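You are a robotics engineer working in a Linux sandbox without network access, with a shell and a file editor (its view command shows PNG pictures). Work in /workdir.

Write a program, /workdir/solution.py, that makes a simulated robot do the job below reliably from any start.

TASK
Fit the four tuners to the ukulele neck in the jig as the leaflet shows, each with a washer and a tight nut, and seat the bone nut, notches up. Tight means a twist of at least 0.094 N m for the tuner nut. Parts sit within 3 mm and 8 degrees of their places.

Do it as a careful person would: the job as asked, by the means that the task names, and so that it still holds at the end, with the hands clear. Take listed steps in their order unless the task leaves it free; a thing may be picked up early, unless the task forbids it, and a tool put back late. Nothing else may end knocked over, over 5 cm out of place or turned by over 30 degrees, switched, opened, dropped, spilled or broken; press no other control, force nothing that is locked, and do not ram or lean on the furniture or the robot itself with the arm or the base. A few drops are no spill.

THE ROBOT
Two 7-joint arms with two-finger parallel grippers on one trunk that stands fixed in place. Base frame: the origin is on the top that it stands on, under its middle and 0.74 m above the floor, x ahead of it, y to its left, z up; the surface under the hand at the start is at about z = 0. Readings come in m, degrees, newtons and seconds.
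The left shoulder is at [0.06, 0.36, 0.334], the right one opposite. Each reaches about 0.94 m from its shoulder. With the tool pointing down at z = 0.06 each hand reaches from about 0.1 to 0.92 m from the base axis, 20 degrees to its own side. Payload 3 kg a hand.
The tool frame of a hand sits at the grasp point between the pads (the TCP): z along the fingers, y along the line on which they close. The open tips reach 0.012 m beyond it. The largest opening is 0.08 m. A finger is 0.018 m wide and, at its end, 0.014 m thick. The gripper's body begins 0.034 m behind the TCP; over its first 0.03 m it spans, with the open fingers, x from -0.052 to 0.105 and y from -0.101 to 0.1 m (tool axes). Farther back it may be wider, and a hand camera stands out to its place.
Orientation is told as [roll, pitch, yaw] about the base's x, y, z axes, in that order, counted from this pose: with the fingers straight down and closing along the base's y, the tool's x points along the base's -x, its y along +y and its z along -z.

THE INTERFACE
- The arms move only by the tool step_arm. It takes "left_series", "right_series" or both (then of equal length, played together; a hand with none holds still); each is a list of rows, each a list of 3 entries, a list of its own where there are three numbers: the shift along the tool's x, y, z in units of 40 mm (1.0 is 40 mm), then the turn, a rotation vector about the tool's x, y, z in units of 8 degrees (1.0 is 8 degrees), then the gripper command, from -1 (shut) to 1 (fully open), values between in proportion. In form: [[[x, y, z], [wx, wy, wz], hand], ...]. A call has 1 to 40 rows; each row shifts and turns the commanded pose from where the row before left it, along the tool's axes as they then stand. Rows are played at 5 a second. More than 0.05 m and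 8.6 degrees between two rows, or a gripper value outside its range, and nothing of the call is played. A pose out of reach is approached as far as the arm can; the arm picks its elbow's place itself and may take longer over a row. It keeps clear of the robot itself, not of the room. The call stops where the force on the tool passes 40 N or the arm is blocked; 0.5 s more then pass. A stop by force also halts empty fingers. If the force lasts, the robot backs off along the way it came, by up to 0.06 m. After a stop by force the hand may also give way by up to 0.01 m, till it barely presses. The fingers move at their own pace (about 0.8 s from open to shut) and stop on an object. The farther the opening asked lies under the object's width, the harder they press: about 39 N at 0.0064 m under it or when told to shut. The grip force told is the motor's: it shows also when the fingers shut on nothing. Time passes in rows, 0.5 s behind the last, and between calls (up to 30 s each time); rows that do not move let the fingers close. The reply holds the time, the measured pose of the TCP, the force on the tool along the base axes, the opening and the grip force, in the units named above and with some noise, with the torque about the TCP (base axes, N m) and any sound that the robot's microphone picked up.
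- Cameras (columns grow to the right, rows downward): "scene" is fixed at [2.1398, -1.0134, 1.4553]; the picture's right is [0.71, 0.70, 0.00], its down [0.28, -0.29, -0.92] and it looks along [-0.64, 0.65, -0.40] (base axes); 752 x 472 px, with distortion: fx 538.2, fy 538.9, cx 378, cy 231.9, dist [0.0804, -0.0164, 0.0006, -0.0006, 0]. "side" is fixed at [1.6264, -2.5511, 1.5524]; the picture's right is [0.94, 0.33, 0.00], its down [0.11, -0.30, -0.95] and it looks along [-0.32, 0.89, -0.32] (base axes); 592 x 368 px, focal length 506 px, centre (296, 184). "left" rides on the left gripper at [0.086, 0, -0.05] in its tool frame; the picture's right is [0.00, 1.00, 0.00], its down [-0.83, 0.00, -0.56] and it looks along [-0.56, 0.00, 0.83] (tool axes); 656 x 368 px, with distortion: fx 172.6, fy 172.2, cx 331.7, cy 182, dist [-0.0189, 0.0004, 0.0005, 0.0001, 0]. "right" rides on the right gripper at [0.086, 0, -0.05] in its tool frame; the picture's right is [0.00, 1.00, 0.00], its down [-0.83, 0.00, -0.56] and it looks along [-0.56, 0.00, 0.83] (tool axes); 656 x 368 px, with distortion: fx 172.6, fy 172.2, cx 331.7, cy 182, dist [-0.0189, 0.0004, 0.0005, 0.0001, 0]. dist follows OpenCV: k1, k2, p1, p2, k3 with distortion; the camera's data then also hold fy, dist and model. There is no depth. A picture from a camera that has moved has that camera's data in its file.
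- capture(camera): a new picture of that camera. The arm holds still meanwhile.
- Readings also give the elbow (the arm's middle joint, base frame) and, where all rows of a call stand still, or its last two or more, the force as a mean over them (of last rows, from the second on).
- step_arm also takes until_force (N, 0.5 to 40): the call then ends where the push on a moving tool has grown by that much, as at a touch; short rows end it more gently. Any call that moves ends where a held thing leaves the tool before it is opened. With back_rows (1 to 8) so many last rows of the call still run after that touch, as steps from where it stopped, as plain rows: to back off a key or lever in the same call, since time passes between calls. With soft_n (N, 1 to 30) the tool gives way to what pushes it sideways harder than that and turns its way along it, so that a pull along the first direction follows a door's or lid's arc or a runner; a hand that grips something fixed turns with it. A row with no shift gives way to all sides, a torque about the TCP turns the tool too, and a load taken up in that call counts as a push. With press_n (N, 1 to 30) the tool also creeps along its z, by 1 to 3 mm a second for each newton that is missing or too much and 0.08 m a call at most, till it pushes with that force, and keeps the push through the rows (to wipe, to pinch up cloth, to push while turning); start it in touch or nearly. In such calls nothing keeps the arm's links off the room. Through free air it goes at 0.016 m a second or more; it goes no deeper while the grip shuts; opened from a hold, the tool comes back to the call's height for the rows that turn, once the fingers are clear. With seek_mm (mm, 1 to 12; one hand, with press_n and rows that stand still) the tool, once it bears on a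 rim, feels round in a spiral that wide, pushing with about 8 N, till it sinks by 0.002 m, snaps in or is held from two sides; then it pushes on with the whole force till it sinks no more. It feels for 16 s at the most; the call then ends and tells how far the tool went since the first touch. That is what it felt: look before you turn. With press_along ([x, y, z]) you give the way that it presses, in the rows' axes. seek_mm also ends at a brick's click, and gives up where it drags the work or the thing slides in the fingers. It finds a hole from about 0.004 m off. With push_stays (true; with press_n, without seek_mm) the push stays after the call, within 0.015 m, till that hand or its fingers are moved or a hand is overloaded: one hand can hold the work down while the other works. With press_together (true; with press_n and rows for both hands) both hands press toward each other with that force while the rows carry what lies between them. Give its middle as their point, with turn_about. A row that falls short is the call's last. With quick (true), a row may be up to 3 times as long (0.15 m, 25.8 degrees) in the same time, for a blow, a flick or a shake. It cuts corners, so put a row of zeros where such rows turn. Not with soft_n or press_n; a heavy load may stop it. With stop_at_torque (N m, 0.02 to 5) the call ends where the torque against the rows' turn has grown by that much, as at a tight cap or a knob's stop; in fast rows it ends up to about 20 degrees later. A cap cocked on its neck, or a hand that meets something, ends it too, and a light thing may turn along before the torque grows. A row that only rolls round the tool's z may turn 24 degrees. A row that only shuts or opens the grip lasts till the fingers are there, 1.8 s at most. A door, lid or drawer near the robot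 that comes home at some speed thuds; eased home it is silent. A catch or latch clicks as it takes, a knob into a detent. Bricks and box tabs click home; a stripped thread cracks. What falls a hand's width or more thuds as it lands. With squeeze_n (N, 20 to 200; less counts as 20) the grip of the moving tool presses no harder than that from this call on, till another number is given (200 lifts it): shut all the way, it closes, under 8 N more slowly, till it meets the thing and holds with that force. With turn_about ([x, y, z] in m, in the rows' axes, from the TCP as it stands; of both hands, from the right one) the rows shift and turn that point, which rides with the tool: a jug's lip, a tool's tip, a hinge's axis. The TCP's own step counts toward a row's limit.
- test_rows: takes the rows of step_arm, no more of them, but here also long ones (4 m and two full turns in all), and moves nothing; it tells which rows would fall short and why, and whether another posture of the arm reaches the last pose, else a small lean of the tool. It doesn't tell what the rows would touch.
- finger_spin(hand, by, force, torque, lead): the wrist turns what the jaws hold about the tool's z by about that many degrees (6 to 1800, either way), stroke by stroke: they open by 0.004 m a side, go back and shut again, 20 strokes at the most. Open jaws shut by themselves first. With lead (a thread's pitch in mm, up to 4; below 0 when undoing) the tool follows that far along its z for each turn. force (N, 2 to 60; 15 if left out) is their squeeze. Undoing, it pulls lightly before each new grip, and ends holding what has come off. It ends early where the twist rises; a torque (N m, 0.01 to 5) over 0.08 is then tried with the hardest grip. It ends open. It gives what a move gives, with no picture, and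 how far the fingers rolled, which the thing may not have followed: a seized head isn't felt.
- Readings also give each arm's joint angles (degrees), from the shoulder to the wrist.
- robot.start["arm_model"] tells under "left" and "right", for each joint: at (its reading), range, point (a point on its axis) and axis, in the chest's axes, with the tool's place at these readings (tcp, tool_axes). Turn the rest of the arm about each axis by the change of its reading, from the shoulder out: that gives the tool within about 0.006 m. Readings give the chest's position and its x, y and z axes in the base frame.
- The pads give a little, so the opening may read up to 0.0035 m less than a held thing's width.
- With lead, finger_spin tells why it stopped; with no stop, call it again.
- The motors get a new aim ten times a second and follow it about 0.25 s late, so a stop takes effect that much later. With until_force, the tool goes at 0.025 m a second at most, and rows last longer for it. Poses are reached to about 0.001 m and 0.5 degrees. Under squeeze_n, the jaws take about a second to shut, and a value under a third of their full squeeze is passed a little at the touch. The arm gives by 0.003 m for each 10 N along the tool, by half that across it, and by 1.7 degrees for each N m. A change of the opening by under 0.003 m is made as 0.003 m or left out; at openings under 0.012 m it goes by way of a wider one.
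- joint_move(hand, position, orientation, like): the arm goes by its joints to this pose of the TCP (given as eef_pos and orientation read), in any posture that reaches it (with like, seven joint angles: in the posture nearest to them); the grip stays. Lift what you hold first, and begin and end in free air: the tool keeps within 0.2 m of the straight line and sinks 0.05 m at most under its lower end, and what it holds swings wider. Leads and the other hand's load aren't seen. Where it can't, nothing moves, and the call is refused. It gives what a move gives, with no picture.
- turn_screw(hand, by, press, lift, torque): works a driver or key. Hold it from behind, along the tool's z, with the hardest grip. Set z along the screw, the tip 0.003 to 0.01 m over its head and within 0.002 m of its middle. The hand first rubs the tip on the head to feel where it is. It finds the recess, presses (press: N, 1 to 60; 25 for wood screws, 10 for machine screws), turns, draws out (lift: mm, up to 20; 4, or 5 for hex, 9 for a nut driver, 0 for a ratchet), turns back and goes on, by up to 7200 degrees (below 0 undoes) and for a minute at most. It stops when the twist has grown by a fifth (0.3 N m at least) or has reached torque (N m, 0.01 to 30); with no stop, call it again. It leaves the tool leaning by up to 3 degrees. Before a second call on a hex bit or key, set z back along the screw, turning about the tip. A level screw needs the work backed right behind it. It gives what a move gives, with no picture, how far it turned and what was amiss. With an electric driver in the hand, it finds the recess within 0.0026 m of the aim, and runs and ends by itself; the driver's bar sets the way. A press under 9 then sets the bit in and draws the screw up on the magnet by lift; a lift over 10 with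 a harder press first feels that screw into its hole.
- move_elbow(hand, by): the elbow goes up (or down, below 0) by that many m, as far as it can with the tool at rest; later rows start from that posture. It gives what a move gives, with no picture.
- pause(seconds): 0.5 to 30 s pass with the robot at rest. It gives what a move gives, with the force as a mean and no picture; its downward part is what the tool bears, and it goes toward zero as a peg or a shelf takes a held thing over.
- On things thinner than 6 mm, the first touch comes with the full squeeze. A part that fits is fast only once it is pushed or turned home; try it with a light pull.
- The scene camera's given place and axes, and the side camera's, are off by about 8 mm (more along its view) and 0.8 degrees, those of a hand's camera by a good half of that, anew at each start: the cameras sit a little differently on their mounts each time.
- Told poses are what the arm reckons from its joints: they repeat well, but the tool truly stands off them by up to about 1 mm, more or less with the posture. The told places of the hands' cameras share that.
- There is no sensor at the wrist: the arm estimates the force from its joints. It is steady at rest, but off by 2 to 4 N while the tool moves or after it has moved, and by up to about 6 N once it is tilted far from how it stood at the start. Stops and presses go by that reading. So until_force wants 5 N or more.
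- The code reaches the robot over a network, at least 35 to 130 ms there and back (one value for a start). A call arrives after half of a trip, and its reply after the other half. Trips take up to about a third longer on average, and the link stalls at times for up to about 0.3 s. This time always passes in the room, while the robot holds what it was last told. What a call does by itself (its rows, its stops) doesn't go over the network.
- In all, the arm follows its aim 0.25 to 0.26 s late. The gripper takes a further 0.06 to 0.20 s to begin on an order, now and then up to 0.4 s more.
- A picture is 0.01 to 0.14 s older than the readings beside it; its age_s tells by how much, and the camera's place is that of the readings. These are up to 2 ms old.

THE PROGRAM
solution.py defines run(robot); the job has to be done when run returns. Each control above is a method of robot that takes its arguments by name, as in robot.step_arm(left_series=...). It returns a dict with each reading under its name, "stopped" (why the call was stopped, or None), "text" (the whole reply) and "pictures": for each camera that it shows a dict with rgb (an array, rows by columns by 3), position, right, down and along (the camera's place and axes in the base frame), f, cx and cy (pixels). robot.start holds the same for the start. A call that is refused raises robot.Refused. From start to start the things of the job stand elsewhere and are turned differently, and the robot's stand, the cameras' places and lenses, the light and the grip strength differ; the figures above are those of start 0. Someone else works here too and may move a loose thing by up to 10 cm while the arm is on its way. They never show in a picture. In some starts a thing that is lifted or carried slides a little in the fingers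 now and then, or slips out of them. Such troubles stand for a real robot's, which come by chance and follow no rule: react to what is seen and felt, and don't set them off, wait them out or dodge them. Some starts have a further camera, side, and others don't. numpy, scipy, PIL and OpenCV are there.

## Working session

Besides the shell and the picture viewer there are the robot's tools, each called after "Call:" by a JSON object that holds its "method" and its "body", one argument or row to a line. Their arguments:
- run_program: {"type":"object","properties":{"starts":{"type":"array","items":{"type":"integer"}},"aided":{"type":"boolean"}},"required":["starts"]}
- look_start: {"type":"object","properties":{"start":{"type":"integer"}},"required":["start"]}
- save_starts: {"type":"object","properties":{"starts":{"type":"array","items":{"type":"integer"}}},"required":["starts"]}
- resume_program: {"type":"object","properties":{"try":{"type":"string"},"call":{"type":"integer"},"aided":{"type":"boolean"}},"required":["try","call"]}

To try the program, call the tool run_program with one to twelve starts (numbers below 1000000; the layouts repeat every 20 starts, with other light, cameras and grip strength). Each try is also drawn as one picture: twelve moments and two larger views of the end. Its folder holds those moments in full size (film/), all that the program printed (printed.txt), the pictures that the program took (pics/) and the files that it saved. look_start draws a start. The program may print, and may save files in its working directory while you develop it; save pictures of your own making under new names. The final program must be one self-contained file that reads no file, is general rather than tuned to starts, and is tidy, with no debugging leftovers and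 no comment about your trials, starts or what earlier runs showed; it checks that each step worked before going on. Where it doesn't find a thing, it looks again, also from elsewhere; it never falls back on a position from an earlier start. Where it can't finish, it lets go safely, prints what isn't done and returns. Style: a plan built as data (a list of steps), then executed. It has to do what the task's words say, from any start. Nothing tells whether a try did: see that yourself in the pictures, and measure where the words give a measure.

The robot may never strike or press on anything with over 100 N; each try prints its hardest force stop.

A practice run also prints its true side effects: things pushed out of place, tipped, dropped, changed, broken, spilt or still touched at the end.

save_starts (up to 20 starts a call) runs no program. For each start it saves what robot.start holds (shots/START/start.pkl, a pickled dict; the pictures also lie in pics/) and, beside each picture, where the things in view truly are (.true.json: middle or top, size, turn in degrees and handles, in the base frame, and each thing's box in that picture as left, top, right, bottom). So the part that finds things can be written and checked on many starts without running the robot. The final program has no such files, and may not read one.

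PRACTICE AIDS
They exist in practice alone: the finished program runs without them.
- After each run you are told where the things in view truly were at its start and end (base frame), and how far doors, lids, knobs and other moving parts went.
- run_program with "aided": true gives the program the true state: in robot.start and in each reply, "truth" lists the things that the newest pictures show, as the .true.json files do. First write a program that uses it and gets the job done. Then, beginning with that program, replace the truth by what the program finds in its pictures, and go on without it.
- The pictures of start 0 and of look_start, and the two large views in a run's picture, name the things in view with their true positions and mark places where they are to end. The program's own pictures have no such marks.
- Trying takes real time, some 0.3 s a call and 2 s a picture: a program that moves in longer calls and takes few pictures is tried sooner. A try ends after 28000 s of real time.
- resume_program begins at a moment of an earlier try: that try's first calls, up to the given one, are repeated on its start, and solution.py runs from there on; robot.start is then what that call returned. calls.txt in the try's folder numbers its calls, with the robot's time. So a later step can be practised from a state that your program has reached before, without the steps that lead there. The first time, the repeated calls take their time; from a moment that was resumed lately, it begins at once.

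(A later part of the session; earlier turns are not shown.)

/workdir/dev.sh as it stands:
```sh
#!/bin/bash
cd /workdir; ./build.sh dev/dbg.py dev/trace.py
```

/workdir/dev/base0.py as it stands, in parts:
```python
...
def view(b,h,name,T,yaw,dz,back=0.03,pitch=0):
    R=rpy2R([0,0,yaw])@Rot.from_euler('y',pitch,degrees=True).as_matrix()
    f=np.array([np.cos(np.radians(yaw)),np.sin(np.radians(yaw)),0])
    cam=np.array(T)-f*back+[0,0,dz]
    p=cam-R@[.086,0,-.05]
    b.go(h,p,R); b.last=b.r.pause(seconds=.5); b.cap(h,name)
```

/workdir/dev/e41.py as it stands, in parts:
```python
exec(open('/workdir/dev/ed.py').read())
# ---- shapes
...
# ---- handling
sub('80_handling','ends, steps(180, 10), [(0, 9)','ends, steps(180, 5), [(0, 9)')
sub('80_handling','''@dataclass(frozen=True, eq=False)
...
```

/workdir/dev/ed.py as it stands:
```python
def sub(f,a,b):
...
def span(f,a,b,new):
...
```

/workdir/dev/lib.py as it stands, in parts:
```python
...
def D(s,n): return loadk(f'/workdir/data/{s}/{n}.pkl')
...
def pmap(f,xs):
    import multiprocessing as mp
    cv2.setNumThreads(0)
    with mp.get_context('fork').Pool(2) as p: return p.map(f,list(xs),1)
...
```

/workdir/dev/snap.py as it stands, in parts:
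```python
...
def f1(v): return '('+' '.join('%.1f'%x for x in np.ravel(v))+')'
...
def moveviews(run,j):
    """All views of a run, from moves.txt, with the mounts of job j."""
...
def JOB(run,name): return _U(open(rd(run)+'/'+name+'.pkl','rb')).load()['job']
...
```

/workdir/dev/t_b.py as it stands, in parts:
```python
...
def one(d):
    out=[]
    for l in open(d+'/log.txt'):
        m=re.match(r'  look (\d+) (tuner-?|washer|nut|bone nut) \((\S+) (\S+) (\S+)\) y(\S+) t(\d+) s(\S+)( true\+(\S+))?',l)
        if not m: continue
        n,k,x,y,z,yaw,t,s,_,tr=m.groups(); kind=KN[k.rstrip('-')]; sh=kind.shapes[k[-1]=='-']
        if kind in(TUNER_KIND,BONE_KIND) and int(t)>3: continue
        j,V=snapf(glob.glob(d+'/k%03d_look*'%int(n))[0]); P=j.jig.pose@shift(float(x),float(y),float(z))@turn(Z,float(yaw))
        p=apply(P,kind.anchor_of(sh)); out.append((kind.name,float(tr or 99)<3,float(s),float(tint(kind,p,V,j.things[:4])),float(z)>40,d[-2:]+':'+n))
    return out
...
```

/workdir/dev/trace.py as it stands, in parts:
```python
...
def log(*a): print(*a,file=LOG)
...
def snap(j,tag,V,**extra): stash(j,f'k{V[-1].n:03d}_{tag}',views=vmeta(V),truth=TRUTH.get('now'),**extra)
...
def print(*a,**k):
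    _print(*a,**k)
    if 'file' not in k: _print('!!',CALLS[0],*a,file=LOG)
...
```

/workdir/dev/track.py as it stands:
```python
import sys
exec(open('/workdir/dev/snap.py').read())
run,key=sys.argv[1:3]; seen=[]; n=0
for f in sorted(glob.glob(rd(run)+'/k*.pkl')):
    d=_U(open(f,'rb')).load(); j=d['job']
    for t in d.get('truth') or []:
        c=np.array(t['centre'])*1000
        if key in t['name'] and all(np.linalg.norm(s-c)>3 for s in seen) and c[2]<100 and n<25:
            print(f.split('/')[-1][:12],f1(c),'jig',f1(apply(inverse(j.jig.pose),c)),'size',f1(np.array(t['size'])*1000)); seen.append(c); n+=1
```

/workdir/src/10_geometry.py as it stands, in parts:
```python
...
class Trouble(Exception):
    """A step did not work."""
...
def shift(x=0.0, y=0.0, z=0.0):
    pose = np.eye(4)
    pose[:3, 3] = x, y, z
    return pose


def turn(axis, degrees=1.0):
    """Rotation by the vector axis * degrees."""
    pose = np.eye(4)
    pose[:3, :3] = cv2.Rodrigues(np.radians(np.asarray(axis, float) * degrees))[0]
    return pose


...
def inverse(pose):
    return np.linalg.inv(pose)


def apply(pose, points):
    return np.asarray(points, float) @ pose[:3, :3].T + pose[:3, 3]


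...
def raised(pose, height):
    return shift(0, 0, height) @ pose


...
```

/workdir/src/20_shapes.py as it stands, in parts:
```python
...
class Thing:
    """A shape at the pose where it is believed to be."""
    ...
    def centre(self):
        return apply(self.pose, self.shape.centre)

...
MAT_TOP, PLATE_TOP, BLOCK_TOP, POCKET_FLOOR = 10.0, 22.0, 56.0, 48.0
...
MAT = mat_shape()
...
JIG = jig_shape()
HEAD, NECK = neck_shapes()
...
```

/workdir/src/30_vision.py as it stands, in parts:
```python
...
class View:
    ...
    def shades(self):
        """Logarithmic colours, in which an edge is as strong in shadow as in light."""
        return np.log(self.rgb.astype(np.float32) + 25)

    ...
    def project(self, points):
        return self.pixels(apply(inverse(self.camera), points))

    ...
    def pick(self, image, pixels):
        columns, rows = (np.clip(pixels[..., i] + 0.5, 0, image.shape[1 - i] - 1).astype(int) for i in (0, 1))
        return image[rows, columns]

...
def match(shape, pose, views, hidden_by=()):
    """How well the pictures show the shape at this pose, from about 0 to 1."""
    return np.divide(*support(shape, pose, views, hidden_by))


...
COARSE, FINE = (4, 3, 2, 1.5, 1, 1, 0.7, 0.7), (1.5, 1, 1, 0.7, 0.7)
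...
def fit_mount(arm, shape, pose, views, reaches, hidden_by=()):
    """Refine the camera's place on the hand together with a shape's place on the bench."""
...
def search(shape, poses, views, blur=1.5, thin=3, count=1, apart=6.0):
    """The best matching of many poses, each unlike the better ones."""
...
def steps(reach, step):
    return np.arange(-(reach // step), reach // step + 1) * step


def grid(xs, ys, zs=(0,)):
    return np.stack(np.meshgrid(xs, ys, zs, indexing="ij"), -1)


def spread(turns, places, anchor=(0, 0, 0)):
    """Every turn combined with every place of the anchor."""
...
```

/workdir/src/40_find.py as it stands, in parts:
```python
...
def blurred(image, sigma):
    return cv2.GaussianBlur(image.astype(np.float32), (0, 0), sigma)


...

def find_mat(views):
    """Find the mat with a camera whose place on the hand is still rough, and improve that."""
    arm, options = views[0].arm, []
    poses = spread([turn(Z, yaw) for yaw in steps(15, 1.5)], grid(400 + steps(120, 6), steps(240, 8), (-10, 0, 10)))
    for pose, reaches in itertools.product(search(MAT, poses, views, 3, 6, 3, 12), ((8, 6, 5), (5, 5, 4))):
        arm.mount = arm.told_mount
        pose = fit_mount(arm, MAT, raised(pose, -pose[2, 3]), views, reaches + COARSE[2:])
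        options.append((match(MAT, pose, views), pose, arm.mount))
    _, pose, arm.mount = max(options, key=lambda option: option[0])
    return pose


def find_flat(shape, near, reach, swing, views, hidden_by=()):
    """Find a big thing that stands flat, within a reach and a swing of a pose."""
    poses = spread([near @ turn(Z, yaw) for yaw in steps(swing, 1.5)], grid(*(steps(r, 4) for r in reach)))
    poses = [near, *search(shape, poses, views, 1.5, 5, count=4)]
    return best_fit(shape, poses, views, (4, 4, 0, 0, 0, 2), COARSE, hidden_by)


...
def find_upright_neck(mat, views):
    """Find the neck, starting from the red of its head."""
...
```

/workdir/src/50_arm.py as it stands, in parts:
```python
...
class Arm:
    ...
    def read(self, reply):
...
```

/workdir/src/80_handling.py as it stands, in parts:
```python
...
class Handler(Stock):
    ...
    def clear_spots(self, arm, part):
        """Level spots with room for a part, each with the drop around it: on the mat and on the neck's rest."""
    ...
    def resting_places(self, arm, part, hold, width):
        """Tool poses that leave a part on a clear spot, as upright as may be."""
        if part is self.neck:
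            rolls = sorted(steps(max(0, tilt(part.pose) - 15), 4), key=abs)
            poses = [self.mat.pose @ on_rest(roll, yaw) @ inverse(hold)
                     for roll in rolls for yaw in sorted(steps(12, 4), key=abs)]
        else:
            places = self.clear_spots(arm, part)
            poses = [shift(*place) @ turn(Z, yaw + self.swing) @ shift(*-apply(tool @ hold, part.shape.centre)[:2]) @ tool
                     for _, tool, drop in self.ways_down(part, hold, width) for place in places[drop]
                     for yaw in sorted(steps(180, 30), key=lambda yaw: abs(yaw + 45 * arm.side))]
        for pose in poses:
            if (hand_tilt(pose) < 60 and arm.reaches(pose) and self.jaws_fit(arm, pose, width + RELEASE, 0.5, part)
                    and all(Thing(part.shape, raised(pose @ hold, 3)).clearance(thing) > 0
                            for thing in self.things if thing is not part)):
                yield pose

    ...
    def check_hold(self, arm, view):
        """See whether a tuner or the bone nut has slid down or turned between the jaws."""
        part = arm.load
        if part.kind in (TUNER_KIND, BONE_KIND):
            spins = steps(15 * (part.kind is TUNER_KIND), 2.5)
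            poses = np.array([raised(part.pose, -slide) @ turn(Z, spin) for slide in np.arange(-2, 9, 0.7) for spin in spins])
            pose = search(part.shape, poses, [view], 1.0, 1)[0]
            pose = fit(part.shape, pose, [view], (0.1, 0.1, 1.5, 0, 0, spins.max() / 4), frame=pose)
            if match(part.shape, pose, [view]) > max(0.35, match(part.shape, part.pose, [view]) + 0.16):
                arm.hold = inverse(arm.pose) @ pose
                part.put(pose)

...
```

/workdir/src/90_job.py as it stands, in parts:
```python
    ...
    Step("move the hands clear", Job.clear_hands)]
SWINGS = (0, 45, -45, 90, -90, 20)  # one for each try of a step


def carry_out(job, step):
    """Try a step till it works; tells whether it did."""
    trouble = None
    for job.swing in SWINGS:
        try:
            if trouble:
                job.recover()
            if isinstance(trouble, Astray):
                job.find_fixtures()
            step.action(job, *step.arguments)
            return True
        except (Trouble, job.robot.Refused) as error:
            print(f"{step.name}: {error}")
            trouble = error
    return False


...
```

```bash
cd /workdir && cat > dev/e42.py <<'E'
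exec(open('/workdir/dev/ed.py').read())
span('40_find','def find_mat(views):','def find_flat(','''def green_middle(views):
    """The middle of the largest green patch on the table."""
    cells = grid(np.arange(150, 800, 4), steps(700, 4), [MAT_TOP])[:, :, 0]
    green = np.max([view.pick(blurred(view.shades[..., 1] - view.shades[..., 0], 1) * view.open_pixels,
                              view.project(cells)) for view in views], 0)
    patches = cv2.findContours(np.uint8(green >= np.percentile(green, 92) / 3), cv2.RETR_EXTERNAL, cv2.CHAIN_APPROX_NONE)[0]
    column, row = cv2.minAreaRect(max(patches, key=cv2.contourArea))[0]
    return cells[round(row), round(column)]


def find_mat(views):
    """Find the mat with a camera whose place on the hand is still rough, and improve that."""
    arm, options = views[0].arm, []
    arm.mount = arm.told_mount
    places = green_middle(views) + grid(steps(32, 4), steps(40, 4), (-10, 0, 10))
    poses = spread([turn(Z, yaw) for yaw in steps(30, 1.5)], places, (*MAT.centre[:2], MAT_TOP))
    for pose, reaches in itertools.product(search(MAT, poses, views, 3, 2, 3, 12), ((8, 6, 5), (5, 5, 4))):
        arm.mount = arm.told_mount
        pose = fit_mount(arm, MAT, raised(pose, -pose[2, 3]), views, reaches + COARSE[2:])
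        options.append((match(MAT, pose, views), pose, arm.mount))
    _, pose, arm.mount = max(options, key=lambda option: option[0])
    return pose


''')
E
cat dev/ed.py; python3 dev/e42.py; cat > dev/t_mat2.py <<'E'
exec(open('/workdir/dev/snap.py').read())
def one(a):
    d,k=a; run=d.split('/')[-1]
    j=JOB(run,'step00'); VV=moveviews(run,j); V=[VV[k+i] for i in range(3)]
    g=green_middle(V); mat=find_mat(V); D=inverse(j.right.told_mount)@j.right.mount
    neck,ns=find_upright_neck(mat,V); jig,js=find_flat(JIG,mat,(40,60),12,V,[Thing(NECK,neck)])
    return f"{run} {k} green{f1((g-apply(mat,MAT.centre))[:2])} mat{f1(mat[:2,3])} m{match(MAT,mat,V):.2f} neck {ns:.2f} jig {js:.2f} {f1((jig-mat)[:2,3])} {f1(D[:3,3])}"
A=[(d,1) for d in sorted(glob.glob('runs/04[01]*'))]+[('runs/041_start27',k) for k in (4,7,10)]
for o in pmap(one,A): print(o)
E
time OMP_NUM_THREADS=1 python3 dev/t_mat2.py
```

```text
def sub(f,a,b):
    f='/workdir/src/'+f.removesuffix('.py')+'.py'; s=open(f).read(); assert s.count(a)==1,(f,a,s.count(a)); open(f,'w').write(s.replace(a,b))
def span(f,a,b,new):
    f='/workdir/src/'+f.removesuffix('.py')+'.py'; s=open(f).read(); assert s.count(a)==1,(f,a,s.count(a)); i=s.index(a); k=s.index(b,i+1) if b else len(s); open(f,'w').write(s[:i]+new+s[k:])
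040_start11 1 green(0.5 12.8) mat(375.5 11.1) m0.79 neck 0.65 jig 0.63 (-0.8 -1.7) (5.3 1.6 4.6)
040_start14 1 green(-1.9 -4.6) mat(425.9 8.8) m0.77 neck 0.66 jig 0.59 (-1.0 -0.4) (2.9 5.6 -4.7)
040_start16 1 green(-2.5 10.3) mat(426.5 9.9) m0.83 neck 0.64 jig 0.67 (-0.5 -0.5) (1.2 -5.1 3.4)
040_start17 1 green(0.3 6.9) mat(423.7 109.1) m0.79 neck 0.65 jig 0.61 (-0.6 -1.1) (4.9 -0.8 -2.8)
040_start20 1 green(1.0 5.8) mat(375.0 -40.9) m0.77 neck 0.62 jig 0.56 (-0.6 -1.0) (4.6 0.1 -5.0)
040_start21 1 green(0.5 4.6) mat(423.5 110.9) m0.70 neck 0.65 jig 0.64 (-0.4 -1.5) (0.9 -1.5 -4.9)
040_start23 1 green(4.1 6.7) mat(423.9 -42.6) m0.80 neck 0.67 jig 0.59 (-0.4 0.3) (0.0 -3.2 6.5)
040_start30 1 green(1.3 -2.6) mat(374.7 -41.4) m0.77 neck 0.67 jig 0.58 (-0.6 -0.2) (0.9 9.0 10.1)
040_start32 1 green(-0.9 -4.5) mat(376.9 61.3) m0.63 neck 0.67 jig 0.68 (-0.8 -1.2) (4.8 2.5 -1.0)
040_start35 1 green(7.0 12.2) mat(425.0 -40.6) m0.80 neck 0.73 jig 0.67 (-0.5 0.6) (6.2 -2.3 0.5)
040_start39 1 green(1.0 2.5) mat(427.0 10.3) m0.81 neck 0.71 jig 0.68 (-0.7 -1.0) (9.3 1.0 -8.8)
040_start9 1 green(-0.3 1.8) mat(424.3 -41.9) m0.81 neck 0.71 jig 0.61 (-0.5 0.3) (1.8 2.0 -0.6)
041_start11 1 green(0.3 9.0) mat(375.7 10.9) m0.80 neck 0.66 jig 0.64 (-0.7 -1.3) (4.6 1.8 4.3)
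041_start17 1 green(0.4 6.4) mat(423.6 109.5) m0.78 neck 0.67 jig 0.61 (-0.6 -1.3) (4.6 -1.4 -2.7)
041_start20 1 green(2.3 5.3) mat(373.7 -41.5) m0.78 neck 0.61 jig 0.56 (-0.7 -1.0) (2.1 1.0 -4.1)
041_start23 1 green(3.8 6.0) mat(424.2 -42.5) m0.79 neck 0.72 jig 0.60 (-0.5 0.9) (-2.8 -3.8 6.1)
041_start24 1 green(9.0 9.6) mat(375.0 -40.9) m0.81 neck 0.62 jig 0.57 (-0.6 -0.6) (5.7 5.7 -5.7)
041_start25 1 green(-2.0 6.7) mat(426.0 -90.3) m0.69 neck 0.70 jig 0.68 (-0.3 -0.2) (1.8 -1.0 -3.1)
041_start27 1 green(2.1 -6.2) mat(425.9 10.1) m0.71 neck 0.67 jig 0.68 (-0.4 -0.5) (-2.1 2.6 -1.7)
041_start28 1 green(-3.7 4.7) mat(375.7 -40.6) m0.79 neck 0.68 jig 0.64 (-0.6 0.6) (-3.4 0.1 4.8)
041_start33 1 green(3.1 -3.1) mat(424.9 -40.7) m0.76 neck 0.68 jig 0.59 (-0.6 -0.7) (1.5 4.9 -3.2)
041_start37 1 green(-0.7 -5.5) mat(424.7 109.6) m0.78 neck 0.65 jig 0.61 (-0.6 -1.0) (4.8 2.2 -9.9)
041_start38 1 green(7.1 5.3) mat(372.9 -42.0) m0.78 neck 0.60 jig 0.56 (-0.6 -1.0) (3.2 3.1 4.9)
041_start9 1 green(0.3 5.4) mat(423.7 -41.5) m0.81 neck 0.70 jig 0.61 (-0.5 -0.1) (1.8 2.5 -0.3)
041_start27 4 green(2.6 -1.6) mat(425.4 9.6) m0.71 neck 0.66 jig 0.68 (-0.7 0.1) (-2.3 3.2 -1.5)
041_start27 7 green(2.6 -7.0) mat(425.4 11.1) m0.70 neck 0.66 jig 0.66 (-0.8 -1.3) (-0.5 3.5 -0.8)
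041_start27 10 green(-2.1 -1.1) mat(426.1 9.4) m0.71 neck 0.65 jig 0.68 (-0.5 -0.0) (-1.4 2.3 -1.9)
real	2m37.939s
user	4m57.605s
sys	0m3.558s
```

```bash
cd /workdir && grep -H "STOP\|SOUND\|JOINT\|!!" runs/041_*/log.txt | grep -v start27 | sed 's#runs/041_##; s#/log.txt##' | cut -c1-170; for s in 17 37; do python3 dev/track.py 041_start$s washer | tail -3; done
```

```text
start11:   STOP 197 step_arm stopped in row 11 (right hand): the held thing left the tool; the commanded pose is now the measured one
start11:!! 197 put in tuner 3: the right arm was stopped on its way
start11:   STOP 275 step_arm stopped in row 7 (right hand): the held thing left the tool; the commanded pose is now the measured one
start11:!! 275 put in tuner 4: the right arm was stopped on its way
start11:!! 865 The tuners, washers, nuts and the bone nut are fitted.
start17:!! 487 put on washer 3: the jaws did not close on the part
start17:   STOP 762 step_arm stopped in row 6 (left hand): the held thing left the tool; the commanded pose is now the measured one
start17:!! 762 screw on and tighten nut 3: the part did not come up with the jaws
start17:!! 982 The tuners, washers, nuts and the bone nut are fitted.
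start20:!! 776 The tuners, washers, nuts and the bone nut are fitted.
start23:!! 785 The tuners, washers, nuts and the bone nut are fitted.
start24:!! 522 put on washer 4: the part has slipped out of the jaws
start24:   STOP 590 step_arm stopped in row 1 (left hand): the force on the tool passed its limit at 40 N (the readings are from after the 
start24:   STOP 772 step_arm stopped in row 4 (left hand): the held thing left the tool; the commanded pose is now the measured one
start24:!! 772 screw on and tighten nut 3: the left arm was stopped on its way
start24:   STOP 909 step_arm stopped in row 4 (left hand): the held thing left the tool; the commanded pose is now the measured one
start24:!! 909 seat the bone nut: the left arm was stopped on its way
start24:!! 973 The tuners, washers, nuts and the bone nut are fitted.
start25:!! 724 The tuners, washers, nuts and the bone nut are fitted.
start28:!! 594 screw on and tighten nut 1: the part has moved
start28:!! 836 The tuners, washers, nuts and the bone nut are fitted.
start33:!! 772 The tuners, washers, nuts and the bone nut are fitted.
start37:!! 864 seat the bone nut: the bone nut could not be set up for fitting
start37:!! 958 The tuners, washers, nuts and the bone nut are fitted.
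start38:!! 747 The tuners, washers, nuts and the bone nut are fitted.
start9:   STOP 688 step_arm stopped in row 11 (left hand): the held thing left the tool; the commanded pose is now the measured one
start9:!! 688 screw on and tighten nut 3: the left arm was stopped on its way
start9:   STOP 731 step_arm stopped in row 11 (right hand): the held thing left the tool; the commanded pose is now the measured one
start9:!! 731 screw on and tighten nut 3: the right arm was stopped on its way
start9:!! 891 The tuners, washers, nuts and the bone nut are fitted.
k125_look5.p (432.0 387.0 11.0) jig (7.7 277.6 11.0) size (17.0 17.0 2.0)
k131_jig.pkl (444.0 -17.0 73.0) jig (18.4 -126.6 73.0) size (17.0 17.0 2.0)
k150_jig.pkl (407.0 -17.0 73.0) jig (-18.4 -126.3 73.0) size (17.0 17.0 2.0)
k110_jig.pkl (406.0 -63.0 73.0) jig (-18.2 -173.6 73.0) size (17.0 17.0 2.0)
k119_jig.pkl (444.0 -17.0 73.0) jig (19.4 -127.7 73.0) size (17.0 17.0 2.0)
k128_jig.pkl (407.0 -17.0 73.0) jig (-17.3 -127.8 73.0) size (17.0 17.0 2.0)
```

```bash
cd /workdir && awk '/== 14/,/== 15/' runs/041_start24/log.txt | cut -c1-150; sed -n '/^58[0-9] /p;/^59[0-3] /p' runs/041_start24/moves.txt | cut -c1-220; echo; awk '/== 19/,/== 20/' runs/041_start37/log.txt | cut -c1-150;  echo; awk '/== 19/,/== 20/' runs/041_start17/log.txt | cut -c1-150
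```

```text
== 14 put on washer 4 call 494 real 796
  look 119 washer (-0.3 258.2 18.0) y4 t0 s0.75 true+0.4 moved 0.4
  look 119 nut (-34.2 273.9 10.0) y27 t0 s0.75 true+0.5 moved 0.8
  hover 120 m0.50 w68 (-0.3 1.0 0.0)
  take left washer True tilt 15 yaw -86 open+14 cost 8 w15.7 miss (0.2 0.0 0.2)
  hold 121 m0.00 w1.3 true (0.1 -0.3 6.6) 
  jig 121 1 True (-0.1 0.7) m0.50
  hold 122 m0.00 w1.3 true (1.3 -0.3 7.0) 
  jig 122 2 True (-0.1 -0.6) m0.47
   tap (0.6 -1.0 33.1)
!! 522 put on washer 4: the part has slipped out of the jaws
  set aside washer (53.3 265.5 24.2) y15 t0 s0.75 true+397.0
  look 125 washer (53.9 261.9 17.6) y-88 t87 s0.49 true+0.6 moved 8.2
  look 125 nut (111.7 276.9 10.0) y65 t0 s0.73 true+0.5 moved 0.7
  look 128 washer (55.2 262.6 18.5) y116 t90 s0.62 true+0.5 moved 0.9
  look 128 nut (112.2 277.3 9.8) y65 t4 s0.78 true+0.6 moved 0.5
  hover 129 m0.72 w67 (-1.2 -0.2 0.0)
  take left washer True tilt 0 yaw 16 open+14 cost 85 w15.0 miss (0.3 0.0 0.1)
  set aside washer (53.3 264.6 19.7) y166 t45 s0.62 true+3.6
  look 132 washer (56.3 263.7 10.0) y16 t0 s0.92 true+0.8 moved 10.2
  look 135 washer (56.5 263.7 10.0) y25 t0 s0.80 true+1.0 moved 0.2
  look 135 nut (111.8 277.4 10.0) y67 t0 s0.73 true+0.5 moved 0.3
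  hover 136 m0.86 w68 (-0.4 -0.1 0.0)
   STOP 590 step_arm stopped in row 1 (left hand): the force on the tool passed its limit at 40 N (the readings are from after the 
  take left washer True tilt 0 yaw -81 open+14 cost 40 w16.0 miss (0.1 0.0 0.4)
  jig 137 1 True (0.6 0.1) m0.50
  jig 138 2 True (-0.6 -0.1) m0.48
   tap (-0.2 -0.1 10.2)
  jig 141 3 True (-0.2 -0.8) m0.56
  look 141 washer (-18.8 -127.4 72.0) y24 t0 s0.52 true+1.1 moved 1.2
== 15 screw on and tighten nut 1 call 618 real 953
580 capture 135 left
583 step_arm left 20  (436.6 223.4 61.5) (0.2 0.0 -80.3) F (1.4 0.1 0.0) w30.9 j (30.7 12.5 -8.8 155.0 8.4 12.6 -66.4) 
584 capture 136 left
585 step_arm left 4  (436.2 223.0 41.7) (0.1 0.0 -80.4) F (0.4 -0.2 -0.5) w30.9 j (30.9 16.7 -7.9 154.0 13.1 9.6 -69.9) 
586 step_arm left 7 {'until_force': 8} (436.7 223.0 22.5) (0.0 0.0 -80.3) F (0.7 -0.6 2.7) w31.1 j (28.3 20.6 -5.0 152.8 14.7 6.9 -71.3) 
587 step_arm left 3  (436.7 223.0 22.5) (0.0 0.0 -80.3) F (0.8 -0.7 2.8) w31.1 j (28.3 20.6 -5.0 152.8 14.7 6.9 -71.3) 
588 step_arm left 3  (436.7 223.0 22.5) (0.0 0.0 -80.3) F (0.8 -0.7 2.8) w31.1 j (28.3 20.6 -5.0 152.8 14.7 6.9 -71.3) 
589 step_arm left 3  (436.7 223.0 22.5) (0.0 0.0 -80.3) F (0.8 -0.7 2.7) w31.1 j (28.3 20.6 -5.0 152.8 14.7 6.9 -71.3) 
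590 step_arm left 1 {'squeeze_n': 20} (436.8 223.2 22.5) (0.0 0.0 -80.3) F (0.4 0.0 -0.1) w16.0 j (28.2 20.6 -5.0 152.8 14.6 6.9 -71.3) stopped in row 1 (left hand): the force on the tool passed its limit at 40 N (the re
591 step_arm left 6  (436.8 223.1 47.7) (0.0 0.0 -80.3) F (0.3 0.1 0.0) w16.0 j (31.0 15.4 -8.3 154.2 12.0 10.7 -69.1) 
593 step_arm left 5  (495.3 222.3 75.1) (0.3 -0.2 -62.7) F (0.3 -0.6 0.2) w16.0 j (34.1 15.9 -14.4 145.2 11.5 19.4 -53.4) 

== 19 seat the bone nut call 740 real 2202
  look 163 bone nut (224.5 363.5 2.5) y-177 t90 s0.57 true+1.2 moved 0.2
  hover 164 m0.56 w126 (0.1 0.1 0.0)
  take left bone nut True tilt 0 yaw -169 open+14 cost 60 w34.6 miss (-0.3 0.0 0.0)
  set aside bone nut (161.9 -151.0 50.1) y61 t35 s0.57 true+519.6
  look 167 bone nut (163.0 -149.4 50.5) y-127 t90 s0.66 true+0.6 moved 5.5
  look 170 bone nut (162.8 -149.6 50.0) y-123 t96 s0.67 true+1.5 moved 1.0
  hover 171 m0.72 w77 (0.5 0.5 0.0)
  take right bone nut True tilt 1 yaw 60 open+14 cost 62 w34.6 miss (0.7 0.0 0.4)
  set aside bone nut (162.8 -151.2 54.7) y60 t45 s0.67 true+7.8
  look 174 bone nut (163.1 -151.1 50.5) y-133 t90 s0.68 true+0.6 moved 7.9
  look 177 bone nut (163.1 -150.5 50.5) y55 t90 s0.68 true+0.5 moved 0.6
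  hover 178 m0.87 w111 (-0.2 -0.6 0.0)
  take right bone nut True tilt 40 yaw 59 open+14 cost 40 w34.6 miss (0.3 0.0 0.2)
  set aside bone nut (164.1 -148.5 56.8) y-120 t5 s0.68 true+11.0
  look 181 bone nut (163.0 -150.2 50.5) y-141 t90 s0.70 true+0.5 moved 13.5
  look 184 bone nut (163.0 -150.2 49.3) y-124 t85 s0.70 true+1.3 moved 0.8
  hover 185 m0.63 w105 (0.5 0.4 0.0)
  take right bone nut True tilt 0 yaw 60 open+14 cost 58 w34.6 miss (-0.4 0.0 0.7)
  set aside bone nut (164.3 -145.8 50.6) y-90 t30 s0.70 true+8.2
!! 864 seat the bone nut: the bone nut could not be set up for fitting
  look 188 bone nut (164.5 -145.7 50.5) y92 t90 s0.59 true+0.6 moved 5.1
  look 191 bone nut (164.4 -145.7 49.9) y-87 t93 s0.77 true+1.4 moved 0.9
  hover 192 m0.62 w94 (-0.2 1.0 0.0)
  take right bone nut True tilt 23 yaw -269 open+14 cost 50 w35.0 miss (-0.2 0.0 0.2)
  set aside bone nut (71.7 -452.5 8.8) y76 t25 s0.77 true+320.3
  look 195 bone nut (72.2 -450.0 0.0) y76 t0 s0.67 true+0.2 moved 9.5
  look 198 bone nut (72.2 -450.1 0.0) y76 t0 s0.72 true+0.2 moved 0.0
  hover 199 m0.62 w101 (-0.1 0.1 0.0)
  take right bone nut True tilt 0 yaw -15 open+14 cost 0 w3.8 miss (0.2 0.0 0.5)
  jig 200 1 True (0.0 -0.1) m0.66
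  jig 201 2 True (0.5 -0.3) m0.63
   tap (0.3 0.2 0.4)
  jig 204 3 True (0.1 -0.0) m0.60
  look 204 bone nut (-0.3 -88.1 73.0) y89 t0 s0.71 true+0.3 moved 0.2
== 20 move the hands clear call 956 real 2499

== 19 seat the bone nut call 864 real 2250
  look 194 bone nut (230.6 362.7 4.0) y-150 t90 s0.59 true+1.1 moved 1.5
  hover 195 m0.82 w103 (0.2 0.1 0.0)
  take left bone nut True tilt 40 yaw 11 open+9 cost 40 w34.9 miss (0.6 0.0 0.1)
  set aside bone nut (164.9 -148.3 56.4) y-60 t5 s0.59 true+519.9
  look 198 bone nut (163.9 -147.8 50.5) y-61 t90 s0.67 true+0.8 moved 12.7
  look 201 bone nut (164.3 -147.7 50.5) y111 t90 s0.67 true+0.6 moved 0.5
  hover 202 m0.64 w111 (0.2 -0.1 0.0)
  take right bone nut True tilt 45 yaw -240 open+14 cost 38 w35.4 miss (-0.1 0.0 -0.1)
  set aside bone nut (165.3 -148.9 57.1) y-120 t0 s0.67 true+13.0
  look 205 bone nut (164.8 -149.7 48.0) y61 t0 s0.59 true+0.6 moved 9.2
  look 208 bone nut (165.0 -149.1 47.4) y61 t1 s0.64 true+0.6 moved 0.8
  hover 209 m0.61 w92 (0.1 0.1 -0.0)
  take right bone nut True tilt 1 yaw -210 open+14 cost 0 w4.2 miss (0.2 0.0 0.2)
  jig 210 1 True (0.7 0.3) m0.68
  jig 211 2 True (0.1 -0.0) m0.64
   tap (0.1 -0.0 0.0)
  jig 214 3 True (0.1 -0.1) m0.65
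  look 214 bone nut (0.6 -88.2 73.0) y91 t0 s0.72 true+0.7 moved 0.7
== 20 move the hands clear call 980 real 2396
```

```bash
cd /workdir && cat > dev/e42.py <<'E'
exec(open('/workdir/dev/ed.py').read())
sub('80_handling','''        """See whether a tuner or the bone nut has slid down or turned between the jaws."""
        part = arm.load
''','''        """See whether the load has slid down or turned between the jaws."""
        part = arm.load
        if arm.has_slipped:
            raise Trouble("the part has turned over in the jaws")
''')
sub('80_handling','''            places = self.clear_spots(arm, part)
            poses = [shift(*place) @ turn(Z, yaw + self.swing) @ shift(''','''            places, easy_yaw = self.clear_spots(arm, part), self.swing + (40 * part.snags - 45) * arm.side
            poses = [shift(*place) @ turn(Z, easy_yaw + yaw) @ shift(''')
sub('80_handling','''for yaw in sorted(steps(180, 30), key=lambda yaw: abs(yaw + 45 * arm.side))]''','''for yaw in sorted(steps(180, 30), key=abs)]''')
sub('90_job','''        except (Trouble, job.robot.Refused) as error:
''','''        except (Trouble, job.robot.Refused, *FIT_ERRORS) as error:
''')
sub('90_job','''SWINGS = (0, 45, -45, 90, -90, 20)  # one for each try of a step
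''','''SWINGS = (0, 45, -45, 90, -90, 20)  # one for each try of a step
FIT_ERRORS = (ValueError, IndexError, cv2.error)  # raised where pictures leave nothing to fit to
''')
E
python3 dev/e42.py && cat >> dev/trace.py <<'E'
class _Meta(type):
    def __instancecheck__(c,o): return False
_print2=print
def print(*a,**k):
    import sys
    e=sys.exc_info()[1]
    if 'file' not in k and isinstance(e,FIT_ERRORS): log(traceback.format_exc())
    _print2(*a,**k)
E
sed -i '/^class _Meta/,+1d' dev/trace.py; OMP_NUM_THREADS=1 python3 dev/plan_test.py '[2,8,14,17]'; ./dev.sh
```

```text
8: T[r31/w5 t90>90][r40 t90>15]-- T-- T-- T-- Kl1 Wl15--- W--- W--- W--- N--- N--- N--- N--- Bl17--- 5
2: Tr13-- Tr10-- T-- T[r50 t89>5]-- Kl1 Wl15--- W--- Wl5^-- W--- N--- Nl3--- N--- N[l10 t0>0]--- B--- 8
14: T[r44/w5 t104>25]-- T-- T-- T-- Kl1 Wl15--- W--- Wl10--- W--- N[l0 t0>0]--- N--- N--- N[l20 t0>0]--- B--- 11
17: T-- T[r20 t90>15]-- T-- K Wl15--- W--- Wl10--- W^-- N--- N[l0 t0>0]--- N[l0 t0>0]--- N^-- B[l0 t90>35][r15 t35>0]--- 12
2300 solution.py
```

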